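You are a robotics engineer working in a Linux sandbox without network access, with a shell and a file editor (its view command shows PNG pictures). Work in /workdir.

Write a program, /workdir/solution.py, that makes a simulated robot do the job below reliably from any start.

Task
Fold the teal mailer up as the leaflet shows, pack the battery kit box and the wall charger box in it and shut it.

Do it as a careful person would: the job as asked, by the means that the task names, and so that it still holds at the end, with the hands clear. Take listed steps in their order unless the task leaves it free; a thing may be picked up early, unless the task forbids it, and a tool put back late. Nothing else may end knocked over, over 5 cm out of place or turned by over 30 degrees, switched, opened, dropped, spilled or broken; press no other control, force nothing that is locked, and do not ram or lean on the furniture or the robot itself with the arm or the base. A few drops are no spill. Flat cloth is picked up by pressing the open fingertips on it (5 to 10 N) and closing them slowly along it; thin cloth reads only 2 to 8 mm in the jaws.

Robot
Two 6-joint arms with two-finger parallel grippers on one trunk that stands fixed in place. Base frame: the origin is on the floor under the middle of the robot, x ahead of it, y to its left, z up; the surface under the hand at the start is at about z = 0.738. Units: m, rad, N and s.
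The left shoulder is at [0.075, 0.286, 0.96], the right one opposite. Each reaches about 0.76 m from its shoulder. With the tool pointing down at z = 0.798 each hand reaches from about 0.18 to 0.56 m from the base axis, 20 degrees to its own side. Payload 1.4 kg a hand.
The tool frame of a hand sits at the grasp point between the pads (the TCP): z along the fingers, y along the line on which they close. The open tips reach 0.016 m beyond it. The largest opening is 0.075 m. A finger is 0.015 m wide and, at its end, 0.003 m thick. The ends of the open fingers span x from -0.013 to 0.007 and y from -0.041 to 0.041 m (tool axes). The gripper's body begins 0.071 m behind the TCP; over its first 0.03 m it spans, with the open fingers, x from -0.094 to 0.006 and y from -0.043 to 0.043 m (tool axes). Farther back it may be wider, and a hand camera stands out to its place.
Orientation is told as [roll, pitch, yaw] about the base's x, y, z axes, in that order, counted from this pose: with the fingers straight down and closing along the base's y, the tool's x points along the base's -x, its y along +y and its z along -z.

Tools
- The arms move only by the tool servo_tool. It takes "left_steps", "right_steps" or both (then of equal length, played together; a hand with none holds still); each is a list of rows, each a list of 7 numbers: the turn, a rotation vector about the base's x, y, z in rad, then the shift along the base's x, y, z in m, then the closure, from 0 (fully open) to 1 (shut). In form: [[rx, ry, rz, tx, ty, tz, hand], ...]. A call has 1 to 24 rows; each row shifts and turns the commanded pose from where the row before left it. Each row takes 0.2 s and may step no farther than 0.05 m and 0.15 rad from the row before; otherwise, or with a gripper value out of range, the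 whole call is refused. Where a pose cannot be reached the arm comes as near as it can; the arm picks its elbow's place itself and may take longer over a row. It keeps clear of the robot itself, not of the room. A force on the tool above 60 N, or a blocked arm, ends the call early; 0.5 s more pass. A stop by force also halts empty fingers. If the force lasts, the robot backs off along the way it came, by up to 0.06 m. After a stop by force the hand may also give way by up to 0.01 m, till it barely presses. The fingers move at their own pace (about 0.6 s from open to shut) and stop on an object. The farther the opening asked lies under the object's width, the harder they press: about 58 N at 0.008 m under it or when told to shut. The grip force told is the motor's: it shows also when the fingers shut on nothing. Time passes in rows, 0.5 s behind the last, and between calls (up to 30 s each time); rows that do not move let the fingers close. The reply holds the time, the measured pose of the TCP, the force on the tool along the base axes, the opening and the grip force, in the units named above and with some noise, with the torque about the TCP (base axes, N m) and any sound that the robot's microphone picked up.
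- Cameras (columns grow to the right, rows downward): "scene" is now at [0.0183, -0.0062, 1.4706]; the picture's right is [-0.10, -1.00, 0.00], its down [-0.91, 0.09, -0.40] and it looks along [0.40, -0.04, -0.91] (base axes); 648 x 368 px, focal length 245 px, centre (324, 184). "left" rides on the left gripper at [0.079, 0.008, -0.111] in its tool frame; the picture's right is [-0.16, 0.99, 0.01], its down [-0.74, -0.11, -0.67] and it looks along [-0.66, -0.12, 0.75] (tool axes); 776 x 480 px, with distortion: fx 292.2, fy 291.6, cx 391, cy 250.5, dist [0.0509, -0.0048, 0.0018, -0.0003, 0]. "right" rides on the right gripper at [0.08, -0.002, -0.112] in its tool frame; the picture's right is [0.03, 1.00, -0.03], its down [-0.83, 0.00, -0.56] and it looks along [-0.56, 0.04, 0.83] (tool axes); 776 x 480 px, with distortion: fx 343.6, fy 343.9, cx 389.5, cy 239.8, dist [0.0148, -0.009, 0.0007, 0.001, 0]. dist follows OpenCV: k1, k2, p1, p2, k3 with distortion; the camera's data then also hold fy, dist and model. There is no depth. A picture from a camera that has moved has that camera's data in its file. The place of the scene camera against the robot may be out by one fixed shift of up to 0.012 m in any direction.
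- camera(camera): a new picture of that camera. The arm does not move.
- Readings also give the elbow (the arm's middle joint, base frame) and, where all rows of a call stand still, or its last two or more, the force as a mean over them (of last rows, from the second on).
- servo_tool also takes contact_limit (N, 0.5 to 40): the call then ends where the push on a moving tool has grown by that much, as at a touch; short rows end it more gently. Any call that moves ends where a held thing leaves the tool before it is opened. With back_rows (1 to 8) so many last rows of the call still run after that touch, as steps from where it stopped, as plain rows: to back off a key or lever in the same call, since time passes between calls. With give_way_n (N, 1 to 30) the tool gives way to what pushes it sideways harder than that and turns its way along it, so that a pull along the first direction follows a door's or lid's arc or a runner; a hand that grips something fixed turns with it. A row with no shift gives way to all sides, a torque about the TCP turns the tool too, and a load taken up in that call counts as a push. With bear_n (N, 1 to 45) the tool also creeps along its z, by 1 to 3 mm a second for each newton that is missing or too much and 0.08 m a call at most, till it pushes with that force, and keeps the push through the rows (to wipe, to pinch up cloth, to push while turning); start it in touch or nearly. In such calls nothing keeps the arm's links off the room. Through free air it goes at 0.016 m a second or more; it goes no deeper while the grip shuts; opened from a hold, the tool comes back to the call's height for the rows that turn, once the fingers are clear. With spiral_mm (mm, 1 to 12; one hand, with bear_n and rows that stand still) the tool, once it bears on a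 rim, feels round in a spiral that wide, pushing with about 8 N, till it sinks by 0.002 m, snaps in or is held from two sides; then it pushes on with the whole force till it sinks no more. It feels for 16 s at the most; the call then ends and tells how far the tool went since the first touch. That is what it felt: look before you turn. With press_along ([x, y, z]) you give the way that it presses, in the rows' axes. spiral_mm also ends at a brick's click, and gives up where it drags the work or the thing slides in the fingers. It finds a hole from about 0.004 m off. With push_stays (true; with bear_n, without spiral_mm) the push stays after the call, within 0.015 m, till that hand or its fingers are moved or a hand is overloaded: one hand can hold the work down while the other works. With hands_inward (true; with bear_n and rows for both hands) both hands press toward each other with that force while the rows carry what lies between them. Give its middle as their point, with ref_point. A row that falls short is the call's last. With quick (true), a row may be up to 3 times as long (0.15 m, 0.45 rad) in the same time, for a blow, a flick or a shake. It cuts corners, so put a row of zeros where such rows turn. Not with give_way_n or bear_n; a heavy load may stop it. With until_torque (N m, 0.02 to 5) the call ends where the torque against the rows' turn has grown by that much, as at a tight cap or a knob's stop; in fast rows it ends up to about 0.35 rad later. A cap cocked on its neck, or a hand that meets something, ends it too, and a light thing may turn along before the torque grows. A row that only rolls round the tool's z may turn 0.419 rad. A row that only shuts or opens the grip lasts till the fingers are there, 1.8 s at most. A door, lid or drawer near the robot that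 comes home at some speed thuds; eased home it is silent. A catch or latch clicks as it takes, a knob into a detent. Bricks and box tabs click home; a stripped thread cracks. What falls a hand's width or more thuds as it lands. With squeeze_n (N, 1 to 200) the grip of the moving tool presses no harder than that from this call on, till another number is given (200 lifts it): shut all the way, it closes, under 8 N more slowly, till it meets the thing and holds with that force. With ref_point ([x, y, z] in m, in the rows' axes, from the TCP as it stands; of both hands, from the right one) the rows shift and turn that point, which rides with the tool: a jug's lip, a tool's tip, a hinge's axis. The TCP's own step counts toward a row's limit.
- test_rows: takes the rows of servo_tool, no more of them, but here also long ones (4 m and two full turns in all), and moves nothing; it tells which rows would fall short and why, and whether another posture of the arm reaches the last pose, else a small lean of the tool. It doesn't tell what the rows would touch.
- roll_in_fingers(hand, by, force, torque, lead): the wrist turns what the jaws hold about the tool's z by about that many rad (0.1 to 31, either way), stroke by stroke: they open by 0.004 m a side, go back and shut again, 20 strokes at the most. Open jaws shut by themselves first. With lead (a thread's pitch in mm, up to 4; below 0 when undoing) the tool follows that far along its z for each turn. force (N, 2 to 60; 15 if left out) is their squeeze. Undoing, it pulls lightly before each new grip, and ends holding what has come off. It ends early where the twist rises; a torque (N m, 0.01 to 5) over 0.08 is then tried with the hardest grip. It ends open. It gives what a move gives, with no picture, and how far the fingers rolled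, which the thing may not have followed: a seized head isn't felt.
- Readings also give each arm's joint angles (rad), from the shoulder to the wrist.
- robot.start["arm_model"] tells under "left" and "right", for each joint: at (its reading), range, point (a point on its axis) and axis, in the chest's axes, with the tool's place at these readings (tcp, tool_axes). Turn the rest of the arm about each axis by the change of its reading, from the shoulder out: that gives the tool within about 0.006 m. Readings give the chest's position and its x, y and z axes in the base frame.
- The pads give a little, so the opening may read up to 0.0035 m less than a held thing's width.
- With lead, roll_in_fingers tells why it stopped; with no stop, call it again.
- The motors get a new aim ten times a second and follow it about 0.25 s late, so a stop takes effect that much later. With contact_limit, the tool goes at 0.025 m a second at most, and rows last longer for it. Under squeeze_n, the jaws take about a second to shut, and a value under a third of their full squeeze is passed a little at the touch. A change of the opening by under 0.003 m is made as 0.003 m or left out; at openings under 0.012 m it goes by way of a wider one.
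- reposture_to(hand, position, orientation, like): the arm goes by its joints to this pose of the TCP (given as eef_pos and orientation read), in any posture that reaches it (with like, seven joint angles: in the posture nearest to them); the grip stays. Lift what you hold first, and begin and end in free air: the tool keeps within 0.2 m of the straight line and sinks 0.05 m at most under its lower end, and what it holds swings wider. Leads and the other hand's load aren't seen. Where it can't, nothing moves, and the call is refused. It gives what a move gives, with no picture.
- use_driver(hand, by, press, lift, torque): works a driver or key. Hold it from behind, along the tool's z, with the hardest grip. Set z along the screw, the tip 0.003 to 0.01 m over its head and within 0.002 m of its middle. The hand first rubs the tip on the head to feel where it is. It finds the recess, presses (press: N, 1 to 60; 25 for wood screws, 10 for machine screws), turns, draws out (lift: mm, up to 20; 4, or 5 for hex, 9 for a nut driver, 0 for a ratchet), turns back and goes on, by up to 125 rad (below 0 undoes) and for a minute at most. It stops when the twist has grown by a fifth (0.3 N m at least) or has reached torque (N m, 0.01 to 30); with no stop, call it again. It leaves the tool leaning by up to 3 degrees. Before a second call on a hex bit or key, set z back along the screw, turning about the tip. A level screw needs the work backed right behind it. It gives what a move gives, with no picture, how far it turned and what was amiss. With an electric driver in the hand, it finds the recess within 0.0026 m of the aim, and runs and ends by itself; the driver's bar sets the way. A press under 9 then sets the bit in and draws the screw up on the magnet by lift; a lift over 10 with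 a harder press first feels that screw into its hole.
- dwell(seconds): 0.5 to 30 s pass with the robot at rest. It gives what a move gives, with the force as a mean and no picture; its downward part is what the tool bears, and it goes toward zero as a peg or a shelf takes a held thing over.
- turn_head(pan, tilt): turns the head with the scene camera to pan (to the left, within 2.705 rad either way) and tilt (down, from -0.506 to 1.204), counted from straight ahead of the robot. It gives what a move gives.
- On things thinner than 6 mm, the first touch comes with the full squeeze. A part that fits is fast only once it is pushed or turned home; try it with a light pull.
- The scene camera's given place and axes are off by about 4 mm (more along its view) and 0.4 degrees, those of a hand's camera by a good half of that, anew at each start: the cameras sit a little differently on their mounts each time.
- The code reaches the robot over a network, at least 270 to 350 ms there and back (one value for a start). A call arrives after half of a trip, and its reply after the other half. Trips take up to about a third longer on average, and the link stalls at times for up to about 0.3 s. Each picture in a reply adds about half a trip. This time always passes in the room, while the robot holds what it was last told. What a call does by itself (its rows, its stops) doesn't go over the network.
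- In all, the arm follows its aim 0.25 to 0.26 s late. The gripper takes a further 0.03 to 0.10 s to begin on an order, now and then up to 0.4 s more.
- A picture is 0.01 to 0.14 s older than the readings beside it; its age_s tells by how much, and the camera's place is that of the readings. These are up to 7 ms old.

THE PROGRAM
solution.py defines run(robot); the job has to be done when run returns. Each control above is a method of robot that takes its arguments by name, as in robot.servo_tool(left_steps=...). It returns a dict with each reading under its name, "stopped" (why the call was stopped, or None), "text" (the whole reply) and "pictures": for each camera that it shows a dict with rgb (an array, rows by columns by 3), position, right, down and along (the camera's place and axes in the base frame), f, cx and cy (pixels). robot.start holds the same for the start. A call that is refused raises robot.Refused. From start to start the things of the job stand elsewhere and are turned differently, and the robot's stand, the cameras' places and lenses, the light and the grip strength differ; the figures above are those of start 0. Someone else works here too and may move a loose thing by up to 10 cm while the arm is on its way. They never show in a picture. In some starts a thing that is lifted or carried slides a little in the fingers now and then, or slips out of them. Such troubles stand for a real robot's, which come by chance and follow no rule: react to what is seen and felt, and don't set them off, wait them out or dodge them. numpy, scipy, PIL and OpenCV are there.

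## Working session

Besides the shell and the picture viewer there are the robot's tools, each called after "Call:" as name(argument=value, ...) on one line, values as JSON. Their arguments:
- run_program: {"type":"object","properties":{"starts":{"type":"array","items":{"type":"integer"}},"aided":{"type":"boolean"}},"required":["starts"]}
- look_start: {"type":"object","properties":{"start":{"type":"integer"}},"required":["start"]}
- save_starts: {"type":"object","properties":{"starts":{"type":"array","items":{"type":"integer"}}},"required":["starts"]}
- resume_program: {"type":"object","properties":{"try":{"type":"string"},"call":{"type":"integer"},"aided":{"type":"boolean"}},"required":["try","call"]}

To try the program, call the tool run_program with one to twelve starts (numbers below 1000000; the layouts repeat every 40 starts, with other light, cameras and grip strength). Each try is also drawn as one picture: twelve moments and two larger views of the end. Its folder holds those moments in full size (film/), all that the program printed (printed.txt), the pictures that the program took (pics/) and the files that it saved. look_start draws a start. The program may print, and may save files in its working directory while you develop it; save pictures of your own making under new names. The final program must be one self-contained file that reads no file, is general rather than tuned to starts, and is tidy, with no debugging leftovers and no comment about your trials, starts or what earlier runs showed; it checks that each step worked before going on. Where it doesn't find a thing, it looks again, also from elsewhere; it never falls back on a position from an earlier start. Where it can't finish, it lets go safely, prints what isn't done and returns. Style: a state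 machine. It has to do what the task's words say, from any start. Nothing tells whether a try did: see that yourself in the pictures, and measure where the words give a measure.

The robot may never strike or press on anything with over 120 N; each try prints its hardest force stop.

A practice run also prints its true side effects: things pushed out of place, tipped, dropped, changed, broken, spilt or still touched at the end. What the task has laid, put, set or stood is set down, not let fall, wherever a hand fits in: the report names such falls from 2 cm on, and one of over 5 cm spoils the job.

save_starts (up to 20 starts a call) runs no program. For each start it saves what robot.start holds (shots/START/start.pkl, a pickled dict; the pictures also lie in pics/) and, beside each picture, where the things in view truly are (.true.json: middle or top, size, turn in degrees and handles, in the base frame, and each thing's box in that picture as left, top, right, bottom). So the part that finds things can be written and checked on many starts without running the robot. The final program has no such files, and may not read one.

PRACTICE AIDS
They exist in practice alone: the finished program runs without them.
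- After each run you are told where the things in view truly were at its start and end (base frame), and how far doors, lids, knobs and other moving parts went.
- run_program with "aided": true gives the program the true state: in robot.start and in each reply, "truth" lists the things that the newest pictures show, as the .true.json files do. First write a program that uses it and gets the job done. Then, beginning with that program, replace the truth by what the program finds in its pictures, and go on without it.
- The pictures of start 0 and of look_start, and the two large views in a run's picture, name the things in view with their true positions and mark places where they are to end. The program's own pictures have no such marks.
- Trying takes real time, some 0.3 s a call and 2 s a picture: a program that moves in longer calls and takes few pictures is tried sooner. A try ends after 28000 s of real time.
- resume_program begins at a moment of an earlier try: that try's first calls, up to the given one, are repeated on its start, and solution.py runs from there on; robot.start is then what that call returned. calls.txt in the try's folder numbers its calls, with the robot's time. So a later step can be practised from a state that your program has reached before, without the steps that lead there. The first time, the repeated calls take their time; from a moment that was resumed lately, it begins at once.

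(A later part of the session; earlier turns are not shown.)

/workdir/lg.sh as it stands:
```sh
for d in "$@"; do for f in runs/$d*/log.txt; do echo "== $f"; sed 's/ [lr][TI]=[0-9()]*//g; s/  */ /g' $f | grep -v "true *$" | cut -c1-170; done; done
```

Call:
run_program(starts=[1,5,9,18,23,37], aided=true)

```text
start 1: the program ran to its end; ended at 545 s after 247 calls; force stops 0; side effects: none; picture: runs/093_start1/film.png
truly, at the start (base frame, m): teal mailer middle [0.413, 0.207, 0.74], turned -132.0 degrees; battery kit box middle [0.57, -0.133, 0.747], turned -131.0 degrees; teal mailer inside top [0.416, 0.204, 0.741], turned -132.0 degrees; wall charger box middle [0.423, -0.131, 0.752], turned 73.0 degrees; teal mailer front wall middle [0.338, 0.274, 0.74], turned to 0.0 degrees (shut 90.0, open 0.0); teal mailer right front ear middle [0.248, 0.173, 0.74], turned to -0.0 degrees (shut 90.0, open 0.0); teal mailer right outer wall middle [0.317, 0.1, 0.74], turned to 0.0 degrees (shut 90.0, open 0.0); teal mailer right wall top middle [0.292, 0.072, 0.74], turned to 0.0 degrees (shut 90.0, open 0.0); teal mailer back wall middle [0.488, 0.139, 0.74], turned to -0.0 degrees (shut 90.0, open 0.0); teal mailer left front ear middle [0.429, 0.374, 0.74], turned to -0.0 degrees (shut 90.0, open 0.0); teal mailer right inner wall middle [0.267, 0.044, 0.74], turned to 0.0 degrees (shut 90.0, open 0.0); lens ring middle [0.449, -0.444, 0.753], turned -104.0 degrees; teal mailer right back ear middle [0.397, 0.039, 0.74], turned to 0.0 degrees (shut 90.0, open 0.0); teal mailer left outer wall middle [0.508, 0.313, 0.74], turned to 0.0 degrees (shut 90.0, open 0.0); lens ring middle [0.461, -0.397, 0.753], turned -104.0 degrees; camera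 module middle [0.475, -0.339, 0.755], turned -104.0 degrees
truly, at the end (base frame, m): teal mailer middle [0.374, 0.091, 0.74], turned -54.0 degrees; battery kit box middle [0.278, -0.211, 0.747], turned 119.0 degrees; teal mailer inside top [0.377, 0.093, 0.741], turned -54.0 degrees; wall charger box middle [0.357, -0.33, 0.752], turned -90.0 degrees; yellow cloth middle [0.339, 0.658, 0.756], its own corners [[0.42, 0.681, 0.744], [0.377, 0.614, 0.741], [0.256, 0.627, 0.739], [0.287, 0.766, 0.741]], 29% lying open; lens ring middle [0.449, -0.444, 0.753], turned -104.0 degrees; lens ring middle [0.461, -0.397, 0.753], turned -104.0 degrees; loudspeaker middle [0.502, -0.461, 0.755], turned -104.0 degrees; teal mailer left inner wall middle [0.245, 0.267, 0.74], turned to -0.0 degrees (shut 90.0, open 0.0); camera module middle [0.475, -0.339, 0.755], turned -104.0 degrees; sim reader middle [0.515, -0.408, 0.755], turned -104.0 degrees; teal mailer left wall top middle [0.267, 0.236, 0.74], turned to 0.1 degrees (shut 90.0, open 0.0); teal mailer left back ear middle [0.375, 0.258, 0.74], turned to 0.1 degrees (shut 90.0, open 0.0); teal mailer left lid wing middle [0.464, 0.309, 0.74], turned to 0.1 degrees (shut 90.0, open 0.0); parts carrier middle [0.533, -0.39, 0.746], turned -104.0 degrees; vibration motor middle [0.528, -0.354, 0.755], turned -104.0 degrees
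truly, parts that move: teal mailer front wall turns from 90 (shut) to 0 (open) degrees: 0 at the start, -0.1 to 0 on the way, -0.1 at the end; teal mailer right front ear turns from 90 (shut) to 0 (open) degrees: -0 at the start, -0 to -0 on the way, 0 at the end; teal mailer right outer wall turns from 90 (shut) to 0 (open) degrees: 0 at the start, 0 to 0.1 on the way, 0.1 at the end; teal mailer right wall top turns from 90 (shut) to 0 (open) degrees: 0 at the start, 0 to 0.1 on the way, 0.1 at the end; teal mailer back wall turns from 90 (shut) to 0 (open) degrees: -0 at the start, -0 to -0 on the way, 0 at the end; teal mailer left front ear turns from 90 (shut) to 0 (open) degrees: -0 at the start, -0 to 1.3 on the way, 1.3 at the end; teal mailer right inner wall turns from 90 (shut) to 0 (open) degrees: 0 at the start, 0 to 0 on the way, -0 at the end; teal mailer right back ear turns from 90 (shut) to 0 (open) degrees: 0 at the start, 0 to 0.1 on the way, 0.1 at the end

start 5: the program ran to its end; ended at 1351 s after 545 calls; force stops 0; side effects: none; picture: runs/093_start5/film.png
truly, at the start (base frame, m): teal mailer middle [0.388, 0.237, 0.735], turned -88.0 degrees; battery kit box middle [0.305, -0.188, 0.743], turned 89.0 degrees; teal mailer inside top [0.392, 0.237, 0.736], turned -88.0 degrees; wall charger box middle [0.553, -0.145, 0.746], turned -173.0 degrees; teal mailer front wall middle [0.287, 0.234, 0.735], turned to 0.0 degrees (shut 90.0, open 0.0); teal mailer right front ear middle [0.293, 0.099, 0.735], turned to -0.0 degrees (shut 90.0, open 0.0); teal mailer right outer wall middle [0.393, 0.094, 0.735], turned to 0.0 degrees (shut 90.0, open 0.0); teal mailer back wall middle [0.489, 0.24, 0.735], turned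 to -0.0 degrees (shut 90.0, open 0.0); teal mailer right wall top middle [0.394, 0.056, 0.735], turned to 0.0 degrees (shut 90.0, open 0.0); teal mailer left front ear middle [0.284, 0.368, 0.735], turned to -0.0 degrees (shut 90.0, open 0.0); teal mailer left outer wall middle [0.383, 0.38, 0.735], turned to 0.0 degrees (shut 90.0, open 0.0); teal mailer right back ear middle [0.492, 0.105, 0.735], turned to 0.0 degrees (shut 90.0, open 0.0); teal mailer right inner wall middle [0.395, 0.019, 0.735], turned to 0.0 degrees (shut 90.0, open 0.0); teal mailer left wall top middle [0.382, 0.418, 0.735], turned to 0.0 degrees (shut 90.0, open 0.0); teal mailer left back ear middle [0.483, 0.375, 0.735], turned to 0.0 degrees (shut 90.0, open 0.0); lens ring middle [0.491, -0.418, 0.749], turned -83.0 degrees
truly, at the end (base frame, m): teal mailer middle [0.421, 0.115, 0.735], turned -89.0 degrees; battery kit box middle [0.375, -0.338, 0.744], turned -1.0 degrees; teal mailer inside top [0.425, 0.115, 0.736], turned -89.0 degrees; wall charger box middle [0.397, -0.44, 0.748], turned 89.0 degrees; teal mailer left lid wing middle [0.468, 0.239, 0.867], turned to 8.5 degrees (shut 90.0, open 0.0); teal mailer right lid wing middle [0.475, -0.007, 0.868], turned to 1.0 degrees (shut 90.0, open 0.0); teal mailer tuck flap middle [0.451, 0.116, 0.96], turned to -0.0 degrees (shut 90.0, open 0.0); teal mailer left wall top middle [0.419, 0.22, 0.805], turned to 81.7 degrees (shut 90.0, open 0.0); teal mailer lid middle [0.474, 0.116, 0.867], turned to 15.0 degrees (shut 90.0, open 0.0); teal mailer left inner wall middle [0.419, 0.216, 0.771], turned to 97.6 degrees (shut 90.0, open 0.0); teal mailer left outer wall middle [0.419, 0.223, 0.77], turned to 89.6 degrees (shut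 90.0, open 0.0); teal mailer left back ear middle [0.456, 0.221, 0.769], turned to 89.6 degrees (shut 90.0, open 0.0); teal mailer right back ear middle [0.46, 0.008, 0.769], turned to 84.3 degrees (shut 90.0, open 0.0); teal mailer right front ear middle [0.384, 0.006, 0.769], turned to 84.0 degrees (shut 90.0, open 0.0); teal mailer left front ear middle [0.381, 0.219, 0.769], turned to 89.6 degrees (shut 90.0, open 0.0); teal mailer right outer wall middle [0.423, -0.028, 0.735], turned to 0.1 degrees (shut 90.0, open 0.0)
truly, parts that move: teal mailer front wall turns from 90 (shut) to 0 (open) degrees: 0 at the start, -0.1 to 147.5 on the way, 87.8 at the end; teal mailer right front ear turns from 90 (shut) to 0 (open) degrees: -0 at the start, -28.2 to 158.3 on the way, 84 at the end; teal mailer right outer wall turns from 90 (shut) to 0 (open) degrees: 0 at the start, -0.1 to 3.6 on the way, 0.1 at the end; teal mailer back wall turns from 90 (shut) to 0 (open) degrees: -0 at the start, -0 to 143.7 on the way, 88.5 at the end; teal mailer right wall top turns from 90 (shut) to 0 (open) degrees: 0 at the start, -0.9 to 1.5 on the way, -0.9 at the end; teal mailer left front ear turns from 90 (shut) to 0 (open) degrees: -0 at the start, -28.2 to 157.5 on the way, 89.6 at the end; teal mailer left outer wall turns from 90 (shut) to 0 (open) degrees: 0 at the start, -2.6 to 95.8 on the way, 89.6 at the end; teal mailer right back ear turns from 90 (shut) to 0 (open) degrees: 0 at the start, -11.9 to 163.7 on the way, 84.3 at the end

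start 9: the program ran to its end; ended at 782 s after 335 calls; force stops 0; side effects: none; picture: runs/093_start9/film.png
truly, at the start (base frame, m): teal mailer middle [0.447, 0.158, 0.743], turned -133.0 degrees; battery kit box middle [0.364, -0.176, 0.751], turned -142.0 degrees; teal mailer inside top [0.45, 0.155, 0.745], turned -133.0 degrees; wall charger box middle [0.612, -0.173, 0.755], turned 112.0 degrees; lens ring middle [0.426, -0.456, 0.756], turned -125.0 degrees; lens ring middle [0.452, -0.418, 0.756], turned -125.0 degrees; loudspeaker middle [0.464, -0.488, 0.758], turned -125.0 degrees; yellow cloth middle [0.493, 0.638, 0.76], its own corners [[0.577, 0.646, 0.748], [0.523, 0.587, 0.744], [0.406, 0.621, 0.743], [0.46, 0.752, 0.744]], 29% lying open; sim reader middle [0.494, -0.445, 0.758], turned -125.0 degrees; camera module middle [0.486, -0.371, 0.758], turned -125.0 degrees; charging coil middle [0.51, -0.538, 0.756], turned -125.0 degrees; parts carrier middle [0.516, -0.435, 0.749], turned -125.0 degrees; vibration motor middle [0.525, -0.401, 0.758], turned -125.0 degrees; camera module middle [0.512, -0.333, 0.758], turned -125.0 degrees; teal mailer left front ear middle [0.467, 0.325, 0.743], turned to -0.0 degrees (shut 90.0, open 0.0); phone battery pack middle [0.552, -0.479, 0.759], turned -125.0 degrees
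truly, at the end (base frame, m): teal mailer middle [0.454, 0.156, 0.743], turned -137.0 degrees; battery kit box middle [0.36, -0.374, 0.752], turned 150.0 degrees; teal mailer inside top [0.457, 0.153, 0.745], turned -137.0 degrees; wall charger box middle [0.611, -0.173, 0.755], turned 112.0 degrees; teal mailer right lid wing middle [0.474, -0.048, 0.837], turned to 1.4 degrees (shut 90.0, open 0.0); teal mailer tuck flap middle [0.611, -0.016, 0.902], turned to -0.0 degrees (shut 90.0, open 0.0); teal mailer lid middle [0.565, 0.035, 0.835], turned to 0.6 degrees (shut 90.0, open 0.0); teal mailer right back ear middle [0.416, -0.002, 0.766], turned to 0.1 degrees (shut 90.0, open 0.0); teal mailer front wall middle [0.392, 0.224, 0.766], turned to 41.8 degrees (shut 90.0, open 0.0); teal mailer left front ear middle [0.492, 0.315, 0.765], turned to 0.1 degrees (shut 90.0, open 0.0); teal mailer back wall middle [0.516, 0.088, 0.767], turned to 43.2 degrees (shut 90.0, open 0.0); teal mailer right outer wall middle [0.349, 0.059, 0.743], turned to 0.4 degrees (shut 90.0, open 0.0); teal mailer left outer wall middle [0.559, 0.253, 0.743], turned to -0.0 degrees (shut 90.0, open 0.0); teal mailer right wall top middle [0.321, 0.034, 0.744], turned to 0.2 degrees (shut 90.0, open 0.0); teal mailer right inner wall middle [0.293, 0.008, 0.744], turned to -0.0 degrees (shut 90.0, open 0.0); teal mailer left wall top middle [0.587, 0.278, 0.743], turned to 0.1 degrees (shut 90.0, open 0.0)
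truly, parts that move: teal mailer left front ear turns from 90 (shut) to 0 (open) degrees: -0 at the start, -0 to 0.1 on the way, 0.1 at the end; teal mailer front wall turns from 90 (shut) to 0 (open) degrees: 0 at the start, 0 to 41.8 on the way, 41.8 at the end; teal mailer right front ear turns from 90 (shut) to 0 (open) degrees: -0 at the start, -0 to -0 on the way, 0 at the end; teal mailer left outer wall turns from 90 (shut) to 0 (open) degrees: 0 at the start, 0 to 3.2 on the way, -0 at the end; teal mailer right outer wall turns from 90 (shut) to 0 (open) degrees: 0 at the start, 0 to 6.2 on the way, 0.4 at the end; teal mailer back wall turns from 90 (shut) to 0 (open) degrees: -0 at the start, -0 to 105.2 on the way, 43.2 at the end; teal mailer left wall top turns from 90 (shut) to 0 (open) degrees: 0 at the start, 0 to 0.1 on the way, 0.1 at the end; teal mailer right wall top turns from 90 (shut) to 0 (open) degrees: 0 at the start, 0 to 0.3 on the way, 0.2 at the end

start 18: the program ran to its end; ended at 894 s after 387 calls; force stops 0; side effects: post box left front ear is still touched; picture: runs/093_start18/film.png
truly, at the start (base frame, m): teal mailer middle [0.28, 0.157, 0.733], turned -101.0 degrees; battery kit box middle [0.293, -0.167, 0.74], turned 106.0 degrees; teal mailer inside top [0.284, 0.156, 0.735], turned -101.0 degrees; wall charger box middle [0.395, -0.108, 0.745], turned 139.0 degrees; teal mailer back wall middle [0.379, 0.138, 0.733], turned to -0.0 degrees (shut 90.0, open 0.0); teal mailer right inner wall middle [0.239, -0.057, 0.733], turned to 0.0 degrees (shut 90.0, open 0.0); teal mailer front wall middle [0.181, 0.176, 0.733], turned to 0.0 degrees (shut 90.0, open 0.0); teal mailer right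 wall top middle [0.246, -0.021, 0.733], turned to 0.0 degrees (shut 90.0, open 0.0); teal mailer right back ear middle [0.352, 0.006, 0.733], turned to 0.0 degrees (shut 90.0, open 0.0); teal mailer left outer wall middle [0.307, 0.297, 0.733], turned to 0.0 degrees (shut 90.0, open 0.0); teal mailer right outer wall middle [0.253, 0.017, 0.733], turned to 0.0 degrees (shut 90.0, open 0.0); camera module middle [0.418, -0.26, 0.749], turned -83.0 degrees; teal mailer left back ear middle [0.403, 0.271, 0.733], turned to 0.0 degrees (shut 90.0, open 0.0); teal mailer left front ear middle [0.208, 0.308, 0.733], turned to -0.0 degrees (shut 90.0, open 0.0); teal mailer left wall top middle [0.314, 0.335, 0.733], turned to 0.0 degrees (shut 90.0, open 0.0); teal mailer right front ear middle [0.157, 0.043, 0.733], turned to -0.0 degrees (shut 90.0, open 0.0)
truly, at the end (base frame, m): teal mailer middle [0.322, 0.059, 0.741], turned -41.0 degrees; battery kit box middle [0.344, -0.438, 0.74], turned -90.0 degrees; teal mailer inside top [0.325, 0.063, 0.742], turned -41.0 degrees; wall charger box middle [0.284, -0.295, 0.745], turned 121.0 degrees; lens ring middle [0.436, -0.417, 0.747], turned -83.0 degrees; yellow cloth middle [0.16, 0.665, 0.75], its own corners [[0.237, 0.701, 0.738], [0.205, 0.627, 0.734], [0.083, 0.622, 0.733], [0.091, 0.763, 0.734]], 29% lying open; lens ring middle [0.43, -0.368, 0.747], turned -83.0 degrees; loudspeaker middle [0.486, -0.415, 0.749], turned -83.0 degrees; teal mailer left lid wing middle [0.361, 0.292, 0.735], turned to 1.2 degrees (shut 90.0, open 0.0); camera module middle [0.423, -0.308, 0.749], turned -83.0 degrees; sim reader middle [0.48, -0.361, 0.749], turned -83.0 degrees; camera module middle [0.418, -0.26, 0.749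], turned -83.0 degrees; vibration motor middle [0.474, -0.304, 0.749], turned -83.0 degrees; parts carrier middle [0.489, -0.337, 0.74], turned -83.0 degrees; teal mailer left back ear middle [0.286, 0.223, 0.735], turned to 1.1 degrees (shut 90.0, open 0.0); white tray middle [0.43, 0.737, 0.744], turned -80.0 degrees
truly, parts that move: teal mailer back wall turns from 90 (shut) to 0 (open) degrees: -0 at the start, -0 to 28.6 on the way, 7.9 at the end; teal mailer right inner wall turns from 90 (shut) to 0 (open) degrees: 0 at the start, -0.6 to 0.5 on the way, 0.4 at the end; teal mailer front wall turns from 90 (shut) to 0 (open) degrees: 0 at the start, -0.1 to 75.4 on the way, 40.2 at the end; teal mailer right wall top turns from 90 (shut) to 0 (open) degrees: 0 at the start, -0.9 to 0.4 on the way, 0.3 at the end; teal mailer right back ear turns from 90 (shut) to 0 (open) degrees: 0 at the start, 0 to 1.1 on the way, 0 at the end; teal mailer left outer wall turns from 90 (shut) to 0 (open) degrees: 0 at the start, 0 to 3.8 on the way, 0 at the end; teal mailer right outer wall turns from 90 (shut) to 0 (open) degrees: 0 at the start, 0 to 2.4 on the way, 0 at the end; teal mailer left back ear turns from 90 (shut) to 0 (open) degrees: 0 at the start, 0 to 1.3 on the way, 1.1 at the end

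start 23: the program ran to its end; ended at 667 s after 314 calls; force stops 0; side effects: post charger broken; picture: runs/093_start23/film.png
truly, at the start (base frame, m): teal mailer middle [0.319, 0.336, 0.746], turned -90.0 degrees; battery kit box middle [0.308, -0.002, 0.754], turned 82.0 degrees; teal mailer inside top [0.323, 0.336, 0.748], turned -90.0 degrees; wall charger box middle [0.637, 0.057, 0.757], turned -151.0 degrees; teal mailer front wall middle [0.219, 0.336, 0.746], turned to 0.0 degrees (shut 90.0, open 0.0); camera module middle [0.515, -0.22, 0.763], turned -37.0 degrees; teal mailer right front ear middle [0.22, 0.201, 0.746], turned to -0.0 degrees (shut 90.0, open 0.0); teal mailer right outer wall middle [0.32, 0.193, 0.746], turned to 0.0 degrees (shut 90.0, open 0.0); teal mailer left front ear middle [0.219, 0.471, 0.746], turned to -0.0 degrees (shut 90.0, open 0.0); teal mailer back wall middle [0.421, 0.336, 0.746], turned to -0.0 degrees (shut 90.0, open 0.0); teal mailer left outer wall middle [0.319, 0.479, 0.746], turned to 0.0 degrees (shut 90.0, open 0.0); camera module middle [0.552, -0.248, 0.763], turned -37.0 degrees; teal mailer right wall top middle [0.32, 0.155, 0.746], turned to 0.0 degrees (shut 90.0, open 0.0); teal mailer left wall top middle [0.319, 0.517, 0.746], turned to 0.0 degrees (shut 90.0, open 0.0); teal mailer right back ear middle [0.419, 0.201, 0.746], turned to 0.0 degrees (shut 90.0, open 0.0); earpiece middle [0.545, -0.18, 0.762], turned -37.0 degrees
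truly, at the end (base frame, m): teal mailer middle [0.362, 0.216, 0.746], turned -45.0 degrees; battery kit box middle [0.396, -0.426, 0.754], turned 0.0 degrees; teal mailer inside top [0.365, 0.219, 0.748], turned -45.0 degrees; wall charger box middle [0.338, -0.527, 0.757], turned 90.0 degrees; teal mailer left back ear middle [0.337, 0.382, 0.746], turned to 0.1 degrees (shut 90.0, open 0.0); teal mailer left inner wall middle [0.207, 0.369, 0.746], turned to -0.0 degrees (shut 90.0, open 0.0); teal mailer left wall top middle [0.234, 0.343, 0.746], turned to 0.1 degrees (shut 90.0, open 0.0); teal mailer left lid wing middle [0.417, 0.445, 0.746], turned to 0.0 degrees (shut 90.0, open 0.0); teal mailer left outer wall middle [0.261, 0.317, 0.746], turned to -0.0 degrees (shut 90.0, open 0.0); teal mailer back wall middle [0.434, 0.288, 0.746], turned to -0.0 degrees (shut 90.0, open 0.0); teal mailer left front ear middle [0.196, 0.24, 0.746], turned to 0.0 degrees (shut 90.0, open 0.0); teal mailer lid middle [0.503, 0.358, 0.746], turned to 0.0 degrees (shut 90.0, open 0.0); yellow cloth middle [0.237, 0.779, 0.763], its own corners [[0.313, 0.814, 0.751], [0.282, 0.741, 0.747], [0.16, 0.734, 0.746], [0.168, 0.876, 0.747]], 29% lying open; teal mailer tuck flap middle [0.571, 0.426, 0.746], turned to -0.0 degrees (shut 90.0, open 0.0); teal mailer front wall middle [0.291, 0.144, 0.746], turned to 0.0 degrees (shut 90.0, open 0.0); camera module middle [0.515, -0.22, 0.763], turned -37.0 degrees
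truly, parts that move: teal mailer front wall turns from 90 (shut) to 0 (open) degrees: 0 at the start, -0.1 to 0.4 on the way, 0 at the end; teal mailer right front ear turns from 90 (shut) to 0 (open) degrees: -0 at the start, -0 to -0 on the way, 0 at the end; teal mailer right outer wall turns from 90 (shut) to 0 (open) degrees: 0 at the start, 0 to 0.2 on the way, -0 at the end; teal mailer left front ear turns from 90 (shut) to 0 (open) degrees: -0 at the start, -0 to -0 on the way, 0 at the end; teal mailer back wall turns from 90 (shut) to 0 (open) degrees: -0 at the start, -0 to 0.7 on the way, -0 at the end; teal mailer left outer wall turns from 90 (shut) to 0 (open) degrees: 0 at the start, 0 to 0.1 on the way, -0 at the end; teal mailer right wall top turns from 90 (shut) to 0 (open) degrees: 0 at the start, 0 to 0.1 on the way, 0.1 at the end; teal mailer left wall top turns from 90 (shut) to 0 (open) degrees: 0 at the start, 0 to 0.1 on the way, 0.1 at the end

start 37: the program ran to its end; ended at 887 s after 399 calls; force stops 1, the hardest at 60 N; side effects: none; picture: runs/093_start37/film.png
truly, at the start (base frame, m): teal mailer middle [0.38, 0.199, 0.749], turned -46.0 degrees; battery kit box middle [0.652, 0.108, 0.756], turned -69.0 degrees; teal mailer inside top [0.383, 0.202, 0.75], turned -46.0 degrees; wall charger box middle [0.375, -0.105, 0.759], turned 154.0 degrees; teal mailer left outer wall middle [0.281, 0.302, 0.749], turned to 0.0 degrees (shut 90.0, open 0.0); teal mailer left wall top middle [0.255, 0.33, 0.749], turned to 0.0 degrees (shut 90.0, open 0.0); teal mailer left back ear middle [0.359, 0.366, 0.749], turned to 0.0 degrees (shut 90.0, open 0.0); teal mailer left front ear middle [0.215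, 0.228, 0.749], turned to -0.0 degrees (shut 90.0, open 0.0); teal mailer left inner wall middle [0.229, 0.357, 0.749], turned to 0.0 degrees (shut 90.0, open 0.0); teal mailer back wall middle [0.453, 0.269, 0.749], turned to -0.0 degrees (shut 90.0, open 0.0); teal mailer front wall middle [0.308, 0.129, 0.749], turned to 0.0 degrees (shut 90.0, open 0.0); lens ring middle [0.563, -0.353, 0.763], turned -80.0 degrees; lens ring middle [0.572, -0.404, 0.763], turned -80.0 degrees; camera module middle [0.552, -0.29, 0.766], turned -80.0 degrees; teal mailer left lid wing middle [0.441, 0.427, 0.749], turned to 0.0 degrees (shut 90.0, open 0.0); camera module middle [0.542, -0.239, 0.766], turned -80.0 degrees
truly, at the end (base frame, m): teal mailer middle [0.401, 0.117, 0.749], turned -86.0 degrees; battery kit box middle [0.698, -0.057, 0.756], turned -47.0 degrees; teal mailer inside top [0.405, 0.117, 0.75], turned -86.0 degrees; wall charger box middle [0.411, -0.359, 0.759], turned -180.0 degrees; yellow cloth middle [0.289, 0.671, 0.765], its own corners [[0.366, 0.706, 0.753], [0.334, 0.632, 0.75], [0.212, 0.627, 0.748], [0.221, 0.769, 0.75]], 29% lying open; teal mailer left inner wall middle [0.386, 0.334, 0.749], turned to -0.0 degrees (shut 90.0, open 0.0); teal mailer left wall top middle [0.389, 0.297, 0.749], turned to 0.1 degrees (shut 90.0, open 0.0); teal mailer left front ear middle [0.293, 0.244, 0.751], turned to -0.0 degrees (shut 90.0, open 0.0); teal mailer left outer wall middle [0.391, 0.259, 0.749], turned to 0.0 degrees (shut 90.0, open 0.0); lens ring middle [0.572, -0.404, 0.763], turned -80.0 degrees; teal mailer left back ear middle [0.486, 0.258, 0.766], turned to 0.1 degrees (shut 90.0, open 0.0); lens ring middle [0.563, -0.353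, 0.763], turned -80.0 degrees; camera module middle [0.552, -0.29, 0.766], turned -80.0 degrees; white tray middle [0.553, 0.71, 0.761], turned -127.0 degrees; loudspeaker middle [0.62, -0.4, 0.765], turned -80.0 degrees; teal mailer left lid wing middle [0.574, 0.252, 0.82], turned to 0.2 degrees (shut 90.0, open 0.0)
truly, parts that move: teal mailer left outer wall turns from 90 (shut) to 0 (open) degrees: 0 at the start, 0 to 3.4 on the way, 0 at the end; teal mailer left wall top turns from 90 (shut) to 0 (open) degrees: 0 at the start, 0 to 0.1 on the way, 0.1 at the end; teal mailer left back ear turns from 90 (shut) to 0 (open) degrees: 0 at the start, -2.6 to 0.5 on the way, 0.1 at the end; teal mailer left front ear turns from 90 (shut) to 0 (open) degrees: -0 at the start, -0 to 0.1 on the way, -0 at the end; teal mailer left inner wall turns from 90 (shut) to 0 (open) degrees: 0 at the start, 0 to 0 on the way, -0 at the end; teal mailer back wall turns from 90 (shut) to 0 (open) degrees: -0 at the start, -0 to 78.9 on the way, 31.8 at the end; teal mailer front wall turns from 90 (shut) to 0 (open) degrees: 0 at the start, 0 to 8.3 on the way, 3.6 at the end; teal mailer left lid wing turns from 90 (shut) to 0 (open) degrees: 0 at the start, 0 to 0.2 on the way, 0.2 at the end
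```

```bash
cd /workdir; wc runs/093*/log.txt; tail -qn1 runs/093*/log.txt
```

```text
   22   199  1081 runs/093_start1/log.txt
   39   291  1906 runs/093_start18/log.txt
   35   272  1566 runs/093_start23/log.txt
   52   404  2490 runs/093_start37/log.txt
   66   468  3347 runs/093_start5/log.txt
   56   328  2239 runs/093_start9/log.txt
  270  1962 12629 total
END done 247 real 403 cpu 47
END done 387 real 758 cpu 116
END done 314 real 502 cpu 59
END done 399 real 655 cpu 80
END clear 545 real 1262 cpu 213
END clear 335 real 757 cpu 234
```

```bash
cd /workdir && sh lg.sh 093
```

```text
== runs/093_start1/log.txt
 box b 569,-122 -131 
 box w 427,-122 73 
cal [0.4 0.4 0.4 0.4 0.3 0.2 0.4 0.2] [0.9 0.4 0.8 1.8 0.4 1.1 0.6 0.3]
In state clear: something is in the way of the fingers
 72 saw 0.95 0s
 78 saw 0.92 0s
106 PLAN drag l[-1,135,68,15,-1] r[2,135,50,11,0] 1s
 122 saw 0.93 @370,113/27.9 1s
cal [0.4 0.4 0.4 0.3 0.6 0.3 0.4 0.3 0.4 0.4 0.4 0.3 0.4 0.6 0.3 0.4] [1.3 0.7 0.6 1.9 0.4 0.9 0.5 0.5 0.9 0.4 0.9 1.2 0.2 0.6 0.5 0.3]
158 PLAN tip_base r[10,0] l[96,45,41,15] 2s
 179 saw 0.94 @370,109/29.8 1s
179 PLAN tip_base r[10,0] l[96,45,41,15] 3s
 200 saw 0.94 @376,104/33.5 1s
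200 PLAN tip_base r[10,0] l[96,45,41,15] 2s
 218 saw 0.94 @375,100/34.8 1s
218 PLAN tip_base r[10,0] l[96,45,41,15] 3s
 [227] stopped in row 16 (right hand): the arm was blocked; the commanded pose is now the measured one
In state walls: stopped in row 16 (right hand): the arm was blocked; the commanded pose is now the measured one
 234 saw 0.92 @373,102/36.6 0s
 243 saw 0.92 0s
Not done: tip base did not work, so the mailer is not folded, packed and shut.
END done 247 real 403 cpu 47
== runs/093_start18/log.txt
 box w 391,-113 139 
cal [0.1 0.3 0.3 0.4 0.3 0.3 0.4 0.4] [0.7 0.6 1.3 1. 0.7 0.5 0.9 0.4]
 box b 288,-171 106 
90 PLAN drag l[39,132,13,-14,8] r[-16,132,63,2,18] 2s
 106 saw 0.79 @318,40/45.4 1s
 box w 271,-301 110 was 281,-298 121
cal [0.4 0.2 0.5 0.4 0.2 0.6 0.3 0.6 0.5 0.6 0.6 0.4 0.3 0.2 0.3 0.4] [1.1 0.5 0.6 2.4 1.1 0.5 0.5 0.5 0.9 0.6 0.8 0.9 1.1 0.5 0.5 0.6]
142 PLAN tip_base r[20,-4] l[97,45,41,15] 1s
 161 saw 0.80 1s
161 PLAN tip_base r[18,-2] l[96,45,41,15] 2s
 179 saw 0.80 1s
179 PLAN tip_base r[16,-2] l[97,45,41,15] 3s
 197 saw 0.80 @322,36/47.9 tilt5.8 B=5 lFE=-13 1s
200 PLAN raise_front r[45,33,-32,-38] l[11,26,105,34,1] 3s
 218 saw 0.84 @353,32/54.2 tilt3.7 F=42 B=6 1s
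218 PLAN drag l[26,140,129,14,27] r[0,135,40,15,0] 1s
 233 saw 0.77 @321,40/47.9 tilt6.8 1s
236 PLAN raise_front r[56,32,-36,-38] l[11,27,106,34,1] 1s
 256 saw 0.83 @353,43/59.2 tilt7.0 F=39 B=7 1s
256 PLAN drag l[12,125,104,-10,13] r[6,133,20,11,7] 4s
 271 saw 0.77 @324,54/49.0 tilt7.4 1s
271 PLAN drag l[23,125,108,-3,10] r[0,135,40,15,0] 1s
 286 saw 0.77 tilt7.4 1s
286 PLAN drag l[23,125,109,-3,10] r[0,135,40,15,0] 1s
 301 saw 0.76 tilt7.3 1s
304 PLAN raise_front r[62,26,-36,-36] l[11,27,108,34,1] 0s
 321 saw 0.83 @355,57/59.1 tilt7.0 F=41 B=7 1s
321 PLAN drag l[30,125,111,-6,17] r[9,133,4,17,2] 7s
 336 saw 0.74 @313,53/49.9 tilt6.3 lFE=59(-17) 1s
339 PLAN raise_front r[85,28,-39,-45]R3@17 l[9,11,107,29,-4] B7@7 12s
 358 saw 0.78 @343,56/61.1 tilt6.0 B=7 lFE=15(-16) 2s
358 PLAN drag l[40,156,67,-16,-1]D10@5 r[27,127,-4,22,-12] 6s
 373 saw 0.77 @315,54/49.3 tilt6.3 lFE=54(-17) 1s
373 PLAN drag l[-27,122,113,-2,4]D56@4 r[0,135,40,15,0] 3s
In state place: there is no room for a motion
 378 saw 0.77 tilt6.3 lFE=54(-17) 0s
 383 saw 0.76 tilt6.5 0s
Not done: raising the front wall did not work, so the mailer is not folded, packed and shut.
END done 387 real 758 cpu 116
== runs/093_start23/log.txt
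 box b 316,1 81 
 box w 643,60 -152 
cal [0.4 0.2 0.4 0.3 0.3 0.5 0.2 0.4] [0.4 0.3 0.3 0.3 0.4 0.2 0.3 0.2]
In state clear: the battery kit box has been moved
 49 saw 0.95 0s
 box b 390,4 81 was 316,1 81
 55 saw 0.95 0s
 box w 645,58 73 was 643,62 -151
 box w 644,63 -151 was 645,58 73
88 PLAN slide_carton r[208,47] 0s
91 PLAN slide_carton r[187,46] 0s
 box w 530,-10 -152 was 538,-15 -152
 [113] heard: crack
127 PLAN drag l[-41,154,83,-9,9] r[1,135,38,19,-1] 3s
 144 saw 0.87 @374,187/48.3 1s
144 PLAN drag l[21,122,99,-3,21] r[15,136,-21,26,7] 0s
 158 saw 0.89 @385,174/47.5 0s
cal [0.7 0.4 0.4 0.6 0.3 0.3 0.4 0.4 0.5 0.6 0.6 0.4 0.3 0.5 0.3 0.4] [0.7 0.4 0.5 0.4 0.4 0.5 0.3 0.3 0.6 0.4 0.4 0.4 0.6 0.7 0.2 0.2]
194 PLAN tip_base r[10,0] l[96,45,41,15] 2s
 213 saw 0.87 @380,170/48.0 1s
213 PLAN drag l[2,137,87,-1,-5] r[-12,138,-10,17,5] 1s
 228 saw 0.89 @376,223/43.6 1s
228 PLAN tip_base r[10,0] l[96,45,41,15] 3s
 [236] stopped in row 16 (right hand): the arm was blocked; the commanded pose is now the measured one
In state walls: stopped in row 16 (right hand): the arm was blocked; the commanded pose is now the measured one
 243 saw 0.88 @375,227/45.5 0s
 252 saw 0.89 0s
252 PLAN tip_base r[10,0] l[96,45,41,15] 2s
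 273 saw 0.90 @373,224/47.4 1s
273 PLAN tip_base r[10,0] l[96,45,41,15] 2s
 294 saw 0.88 @371,221/49.3 1s
294 PLAN drag l[-41,151,-1,-3,-12] r[9,138,59,8,-19] 1s
 309 saw 0.89 @370,220/45.1 0s
Not done: tip base did not work, so the mailer is not folded, packed and shut.
END done 314 real 502 cpu 59
== runs/093_start37/log.txt
 box b 653,107 -69 
 box w 380,-104 154 
cal [0.1 0.5 0.3 0.5 0.3 0.6 0.4 0.3] [0.4 0.1 0.3 0.3 0.4 0.3 0.3 0.2]
67 PLAN slide_carton r[111,56]M8@4 T5@6 0s
70 PLAN slide_carton r[106,54]R8@0 M5@4 1s
 box b 653,108 -68 was 563,-102 -129
80 PLAN slide_carton r[110,55]R5@0 M6@4 T3@6 1s
83 PLAN slide_carton r[109,54]R5@0 M5@4 1s
 box b 654,108 -68 was 563,-102 -128
93 PLAN slide_carton r[100,55]R5@0 M5@2 1s
96 PLAN slide_carton r[113,56]M7@4 T5@6 0s
 [101] stopped in row 9 (right hand): the force on the tool passed its limit at 60 N (the readings are from after the
In state clear: stopped in row 9 (right hand): the force on the tool passed its limit at 60 N (the readings are from after the stop); the commanded pose is now the measur
 108 saw 0.93 0s
 box b 652,113 -68 was 652,104 -69
 116 saw 0.90 0s
120 PLAN slide_carton r[103,55]R7@0 M4@2 0s
123 PLAN slide_carton r[104,54]R10@0 M6@2 0s
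 box b 654,108 -68 was 564,-102 -128
133 PLAN slide_carton r[103,55]R7@0 M4@2 0s
136 PLAN slide_carton r[100,54]R3@0 M3@2 1s
 box b 654,108 -68 was 564,-102 -128
146 PLAN slide_carton r[103,55]R7@0 M4@2 0s
149 PLAN slide_carton r[99,55]M5@2 0s
 box b 654,108 -68 was 564,-102 -128
159 PLAN drag l[10,140,54,5,-6] r[4,135,22,22,-1] 1s
In state place: the mailer has been moved
 169 saw 0.89 @383,191/39.4 0s
 174 saw 0.90 0s
174 PLAN drag l[-15,138,89,6,6] r[9,135,5,20,2] 0s
 189 saw 0.97 @400,106/6.6 1s
cal [0.3 0.5 0.4 0.5 0.2 0.6 0.3 0.3 0.4 0.3 0.3 0.5 0.2 0.3 0.4 0.2] [0.4 0.3 0.4 0.3 0.4 0.2 0.4 0.3 0.3 0.4 0.3 0.4 0.6 0.2 0.6 0.2]
225 PLAN tip_base l[12,-2] r[95,65,16,18] 1s
 244 saw 0.97 @408,113/2.2 1s
244 PLAN drag l[0,135,40,15,0] r[0,135,40,15,0] 0s
 259 saw 0.97 @397,99/3.9 0s
259 PLAN tip_base r[22,0] l[95,36,39,25] 2s
 279 saw 0.97 @399,96/5.1 tilt7.2 B=7 1s
282 PLAN raise_front r[86,9,-36,-42] l[10,30,90,35,0] 1s
 299 saw 0.90 @409,94/10.1 F=1 B=29 2s
302 PLAN raise_front r[60,26,-40,-39] l[10,30,90,35,0] 0s
 321 saw 0.90 @419,91/13.4 F=1 1s
321 PLAN drag l[0,135,40,15,0] r[0,135,40,15,0] 0s
 336 saw 0.90 @405,115/3.8 1s
339 PLAN raise_front r[63,23,-41,-38] l[10,30,90,35,0] 0s
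 357 saw 0.93 @415,112/7.9 F=3 2s
360 PLAN raise_front r[60,24,-39,-38] l[10,30,90,35,0] 0s
 379 saw 0.94 @427,110/12.9 F=3 2s
379 PLAN drag l[0,135,40,15,0] r[0,135,40,15,0] 0s
 394 saw 0.91 @405,116/4.0 0s
Not done: raising the front wall did not work, so the mailer is not folded, packed and shut.
END done 399 real 655 cpu 80
== runs/093_start5/log.txt
 box b 308,-191 89 
 box w 555,-148 -175 
cal [0.2 0.3 0.2 0.4 0.3 0.4 0.4 0.4] [0.4 0.3 0.4 0.2 0.3 0.3 0.3 0.2]
 box b 379,-346 -2 was 380,-340 -0
In state clear: the wall charger box has been moved
 77 saw 0.94 0s
 box w 649,-133 -171 was 555,-148 5
 83 saw 0.96 0s
 box w 401,-447 89 was 400,-440 -90
116 PLAN drag l[0,135,40,15,0] r[0,135,40,15,0] 0s
 131 saw 0.93 @388,190/25.2 0s
131 PLAN tip_base r[18,1] l[95,38,33,24] 3s
 149 saw 0.93 @394,189/28.2 tilt5.3 B=6 1s
152 PLAN raise_front r[60,27,-41,-39] l[10,30,90,35,0] 1s
 171 saw 0.92 @411,186/31.7 F=40 B=30 1s
171 PLAN drag l[0,135,40,15,0] r[-6,135,46,13,-8] 1s
 186 saw 0.94 @423,94/-1.1 1s
186 PLAN raise_back r[203,131,5,30,61,182,121,4,6,75] l[4,-1,59,26,-24] 7s
 198 saw 0.95 B=44 1s
198 PLAN crease_back r[174,132,8,11,61,156,93,23,9,71,148,86,15,0,35]R3@13 M6@3 l[0,200,87,36] 32s
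 218 saw 0.84 F=34 B=94 lid=6(18) lBE=-9(-1) 1s
218 PLAN crease_front l[-34,89,29,-20,-23]R4@0 r[18,97,84,46,-12]M6@0 B10@7 18s
 232 saw 0.83 @442,97/-8.6 F=82 B=87 lid=14(18) lFE=-12 lBE=-3 rFE=-11 1s
232 PLAN drag l[-7,140,-37,10,18] r[-1,140,-31,12,22] 1s
 249 saw 0.84 @430,105/0.4 B=83 0s
249 PLAN crease_back_ear l[83,-7,16,62,84,-2,48,26,83,89,48,-37,19] r[0,200,85,35] 7s
 268 saw 0.87 B=72 lBE=89 1s
268 PLAN twist_front_ear l[7,8] r[0,200,85,35] 0s
 286 saw 0.87 lFE=84 1s
286 PLAN crease_back_ear r[83,-7,21,60,84,3,38,24,83,56,35,-18,20] l[0,200,85,35] 3s
 301 saw 0.88 rBE=86 1s
301 PLAN twist_front_ear r[-1,17] l[0,200,85,35] 0s
 319 saw 0.87 rFE=85 2s
319 PLAN lift_side l[15,0] r[-12,35,45,26,12] 0s
 336 saw 0.87 1s
336 PLAN stand_front l[-20,90,20,-22] r[0,200,85,35] 0s
 355 saw 0.88 0s
355 PLAN stand_back l[190,132,19,29,58] r[0,200,85,35] 2s
 370 saw 0.84 B=86 1s
370 PLAN fold_side l[4,26,36,56]M9@22 r[-13,19,24,34,11] 16s
 [404] stopped in row 12 (left hand): the held thing left the tool; the commanded pose is now the measured one
 414 saw 0.68 @447,45/1.6 lid=12 lW=6 lO=51 rFE=89(84) 2s
414 PLAN drag l[-8,30,10,35,8] r[15,137,26,38,3] 2s
 429 saw 0.83 @433,111/-0.1 lO=56(51) rFE=84 1s
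429 PLAN stand_front l[-20,90,20,-22] r[0,200,85,35] 0s
 448 saw 0.82 @437,112/-0.7 0s
448 PLAN fold_side l[9,18,34,55]R3@0 r[-14,35,37,30,8] 2s
 [457] stopped in row 15 (left hand): the held thing left the tool; the commanded pose is now the measured one
 [463] heard: click, click
 474 saw 0.82 @454,109/-2.6 F=88 B=88 lO=87 1s
 box b 375,-351 -2 was 379,-346 -2
474 PLAN drag l[-35,39,30] r[-2,142,70,38,-12] 1s
 491 saw 0.77 @423,101/0.6 0s
491 PLAN lift_side r[14,-1] l[-1,40,28,38,-10]M14@1 B14@0 4s
 509 saw 0.76 @420,105/1.0 1s
509 PLAN fold_side r[4,2,36,47]M14@22 O3@1 l[-3,30,10,36,4]M9@0 B24@19 8s
In state sides: there is no room for a motion
 514 saw 0.76 0s
 519 saw 0.77 1s
519 PLAN lift_side r[15,0] l[11,55,-3,41,-7]M5@0 4s
 535 saw 0.77 @424,113/0.9 1s
535 PLAN fold_side r[4,38,36,49]M14@22 l[-20,54,37,41,7]M16@1 B16@0 9s
In state sides: there is no room for a motion
 540 saw 0.77 1s
 545 saw 0.77 1s
END clear 545 real 1262 cpu 213
== runs/093_start9/log.txt
 box b 363,-184 -142 
 box w 615,-184 112 
cal [0.3 0.5 0.3 0.4 0.3 0.4 0.4 0.1] [0.1 0.2 0.2 0.3 0.3 0.4 0.4 0.2]
67 PLAN slide_carton r[-100,30] 0s
70 PLAN slide_carton r[-100,30] 0s
 box w 612,-180 111 was 510,-199 112
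79 PLAN slide_carton r[-99,30] 0s
82 PLAN slide_carton r[-99,30] 0s
 box w 612,-180 112 was 507,-195 111
88 PLAN slide_carton r[-99,30] 0s
91 PLAN slide_carton r[-99,30] 0s
 box w 614,-184 111 was 507,-195 112
97 PLAN slide_carton r[-99,30] 0s
100 PLAN slide_carton r[-99,30] 0s
 box w 612,-180 112 was 509,-199 111
106 PLAN slide_carton r[-99,30] 0s
109 PLAN slide_carton r[-99,30] 0s
 box w 614,-184 111 was 507,-195 112
118 PLAN slide_carton r[-100,30] 0s
121 PLAN slide_carton r[-99,30] 0s
 box w 614,-184 112 was 509,-199 111
130 PLAN drag l[0,135,40,15,0] r[0,135,40,15,0] 0s
 145 saw 0.90 0s
145 PLAN drag l[0,135,40,15,0] r[0,135,40,15,0] 0s
 160 saw 0.90 0s
160 PLAN drag l[0,135,40,15,0] r[0,135,40,15,0] 0s
 175 saw 0.90 0s
175 PLAN drag l[0,135,40,15,0] r[0,135,40,15,0] 0s
 190 saw 0.90 1s
190 PLAN drag l[0,135,40,15,0] r[0,135,40,15,0] 0s
 205 saw 0.90 1s
205 PLAN drag l[0,135,40,15,0] r[0,135,40,15,0] 0s
 220 saw 0.89 1s
220 PLAN drag l[0,135,40,15,0] r[0,135,40,15,0] 0s
 235 saw 0.90 1s
235 PLAN drag l[0,135,40,15,0] r[0,135,40,15,0] 0s
 250 saw 0.91 0s
250 PLAN tip_base l[-9,-24] r[97,47,42,17] 4s
 270 saw 0.91 tilt5.2 B=5 1s
273 PLAN raise_front l[25,-3,-21,-32]R7@17 r[26,67,137,47,-10] 13s
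 291 saw 0.89 @455,148/-47.9 F=42 B=29 2s
291 PLAN raise_back r[204,131,9,25,57,182,119,16,6,76] l[4,1,61,26,-26] 9s
 305 saw 0.93 B=43 1s
305 PLAN crease_back r[190,129,20,2,72,152,88,33,-10,68,148,86,15,0,35] l[-15,192,55,23]R12@0 M4@1 B18@6 52s
In state walls: there is no room for a motion
 310 saw 0.93 0s
 315 saw 0.92 0s
315 PLAN crease_back r[192,130,30,-3,74,152,92,20,12,71,148,86,15,0,35] l[-15,190,55,24]R12@0 M4@1 B18@6 52s
In state walls: there is no room for a motion
 320 saw 0.93 0s
 325 saw 0.92 0s
325 PLAN crease_back r[190,128,15,0,72,152,89,33,-12,67,148,86,15,0,35] l[-15,191,55,23]R11@0 M4@1 B18@6 53s
In state walls: there is no room for a motion
 330 saw 0.93 0s
 335 saw 0.92 0s
END clear 335 real 757 cpu 234
```

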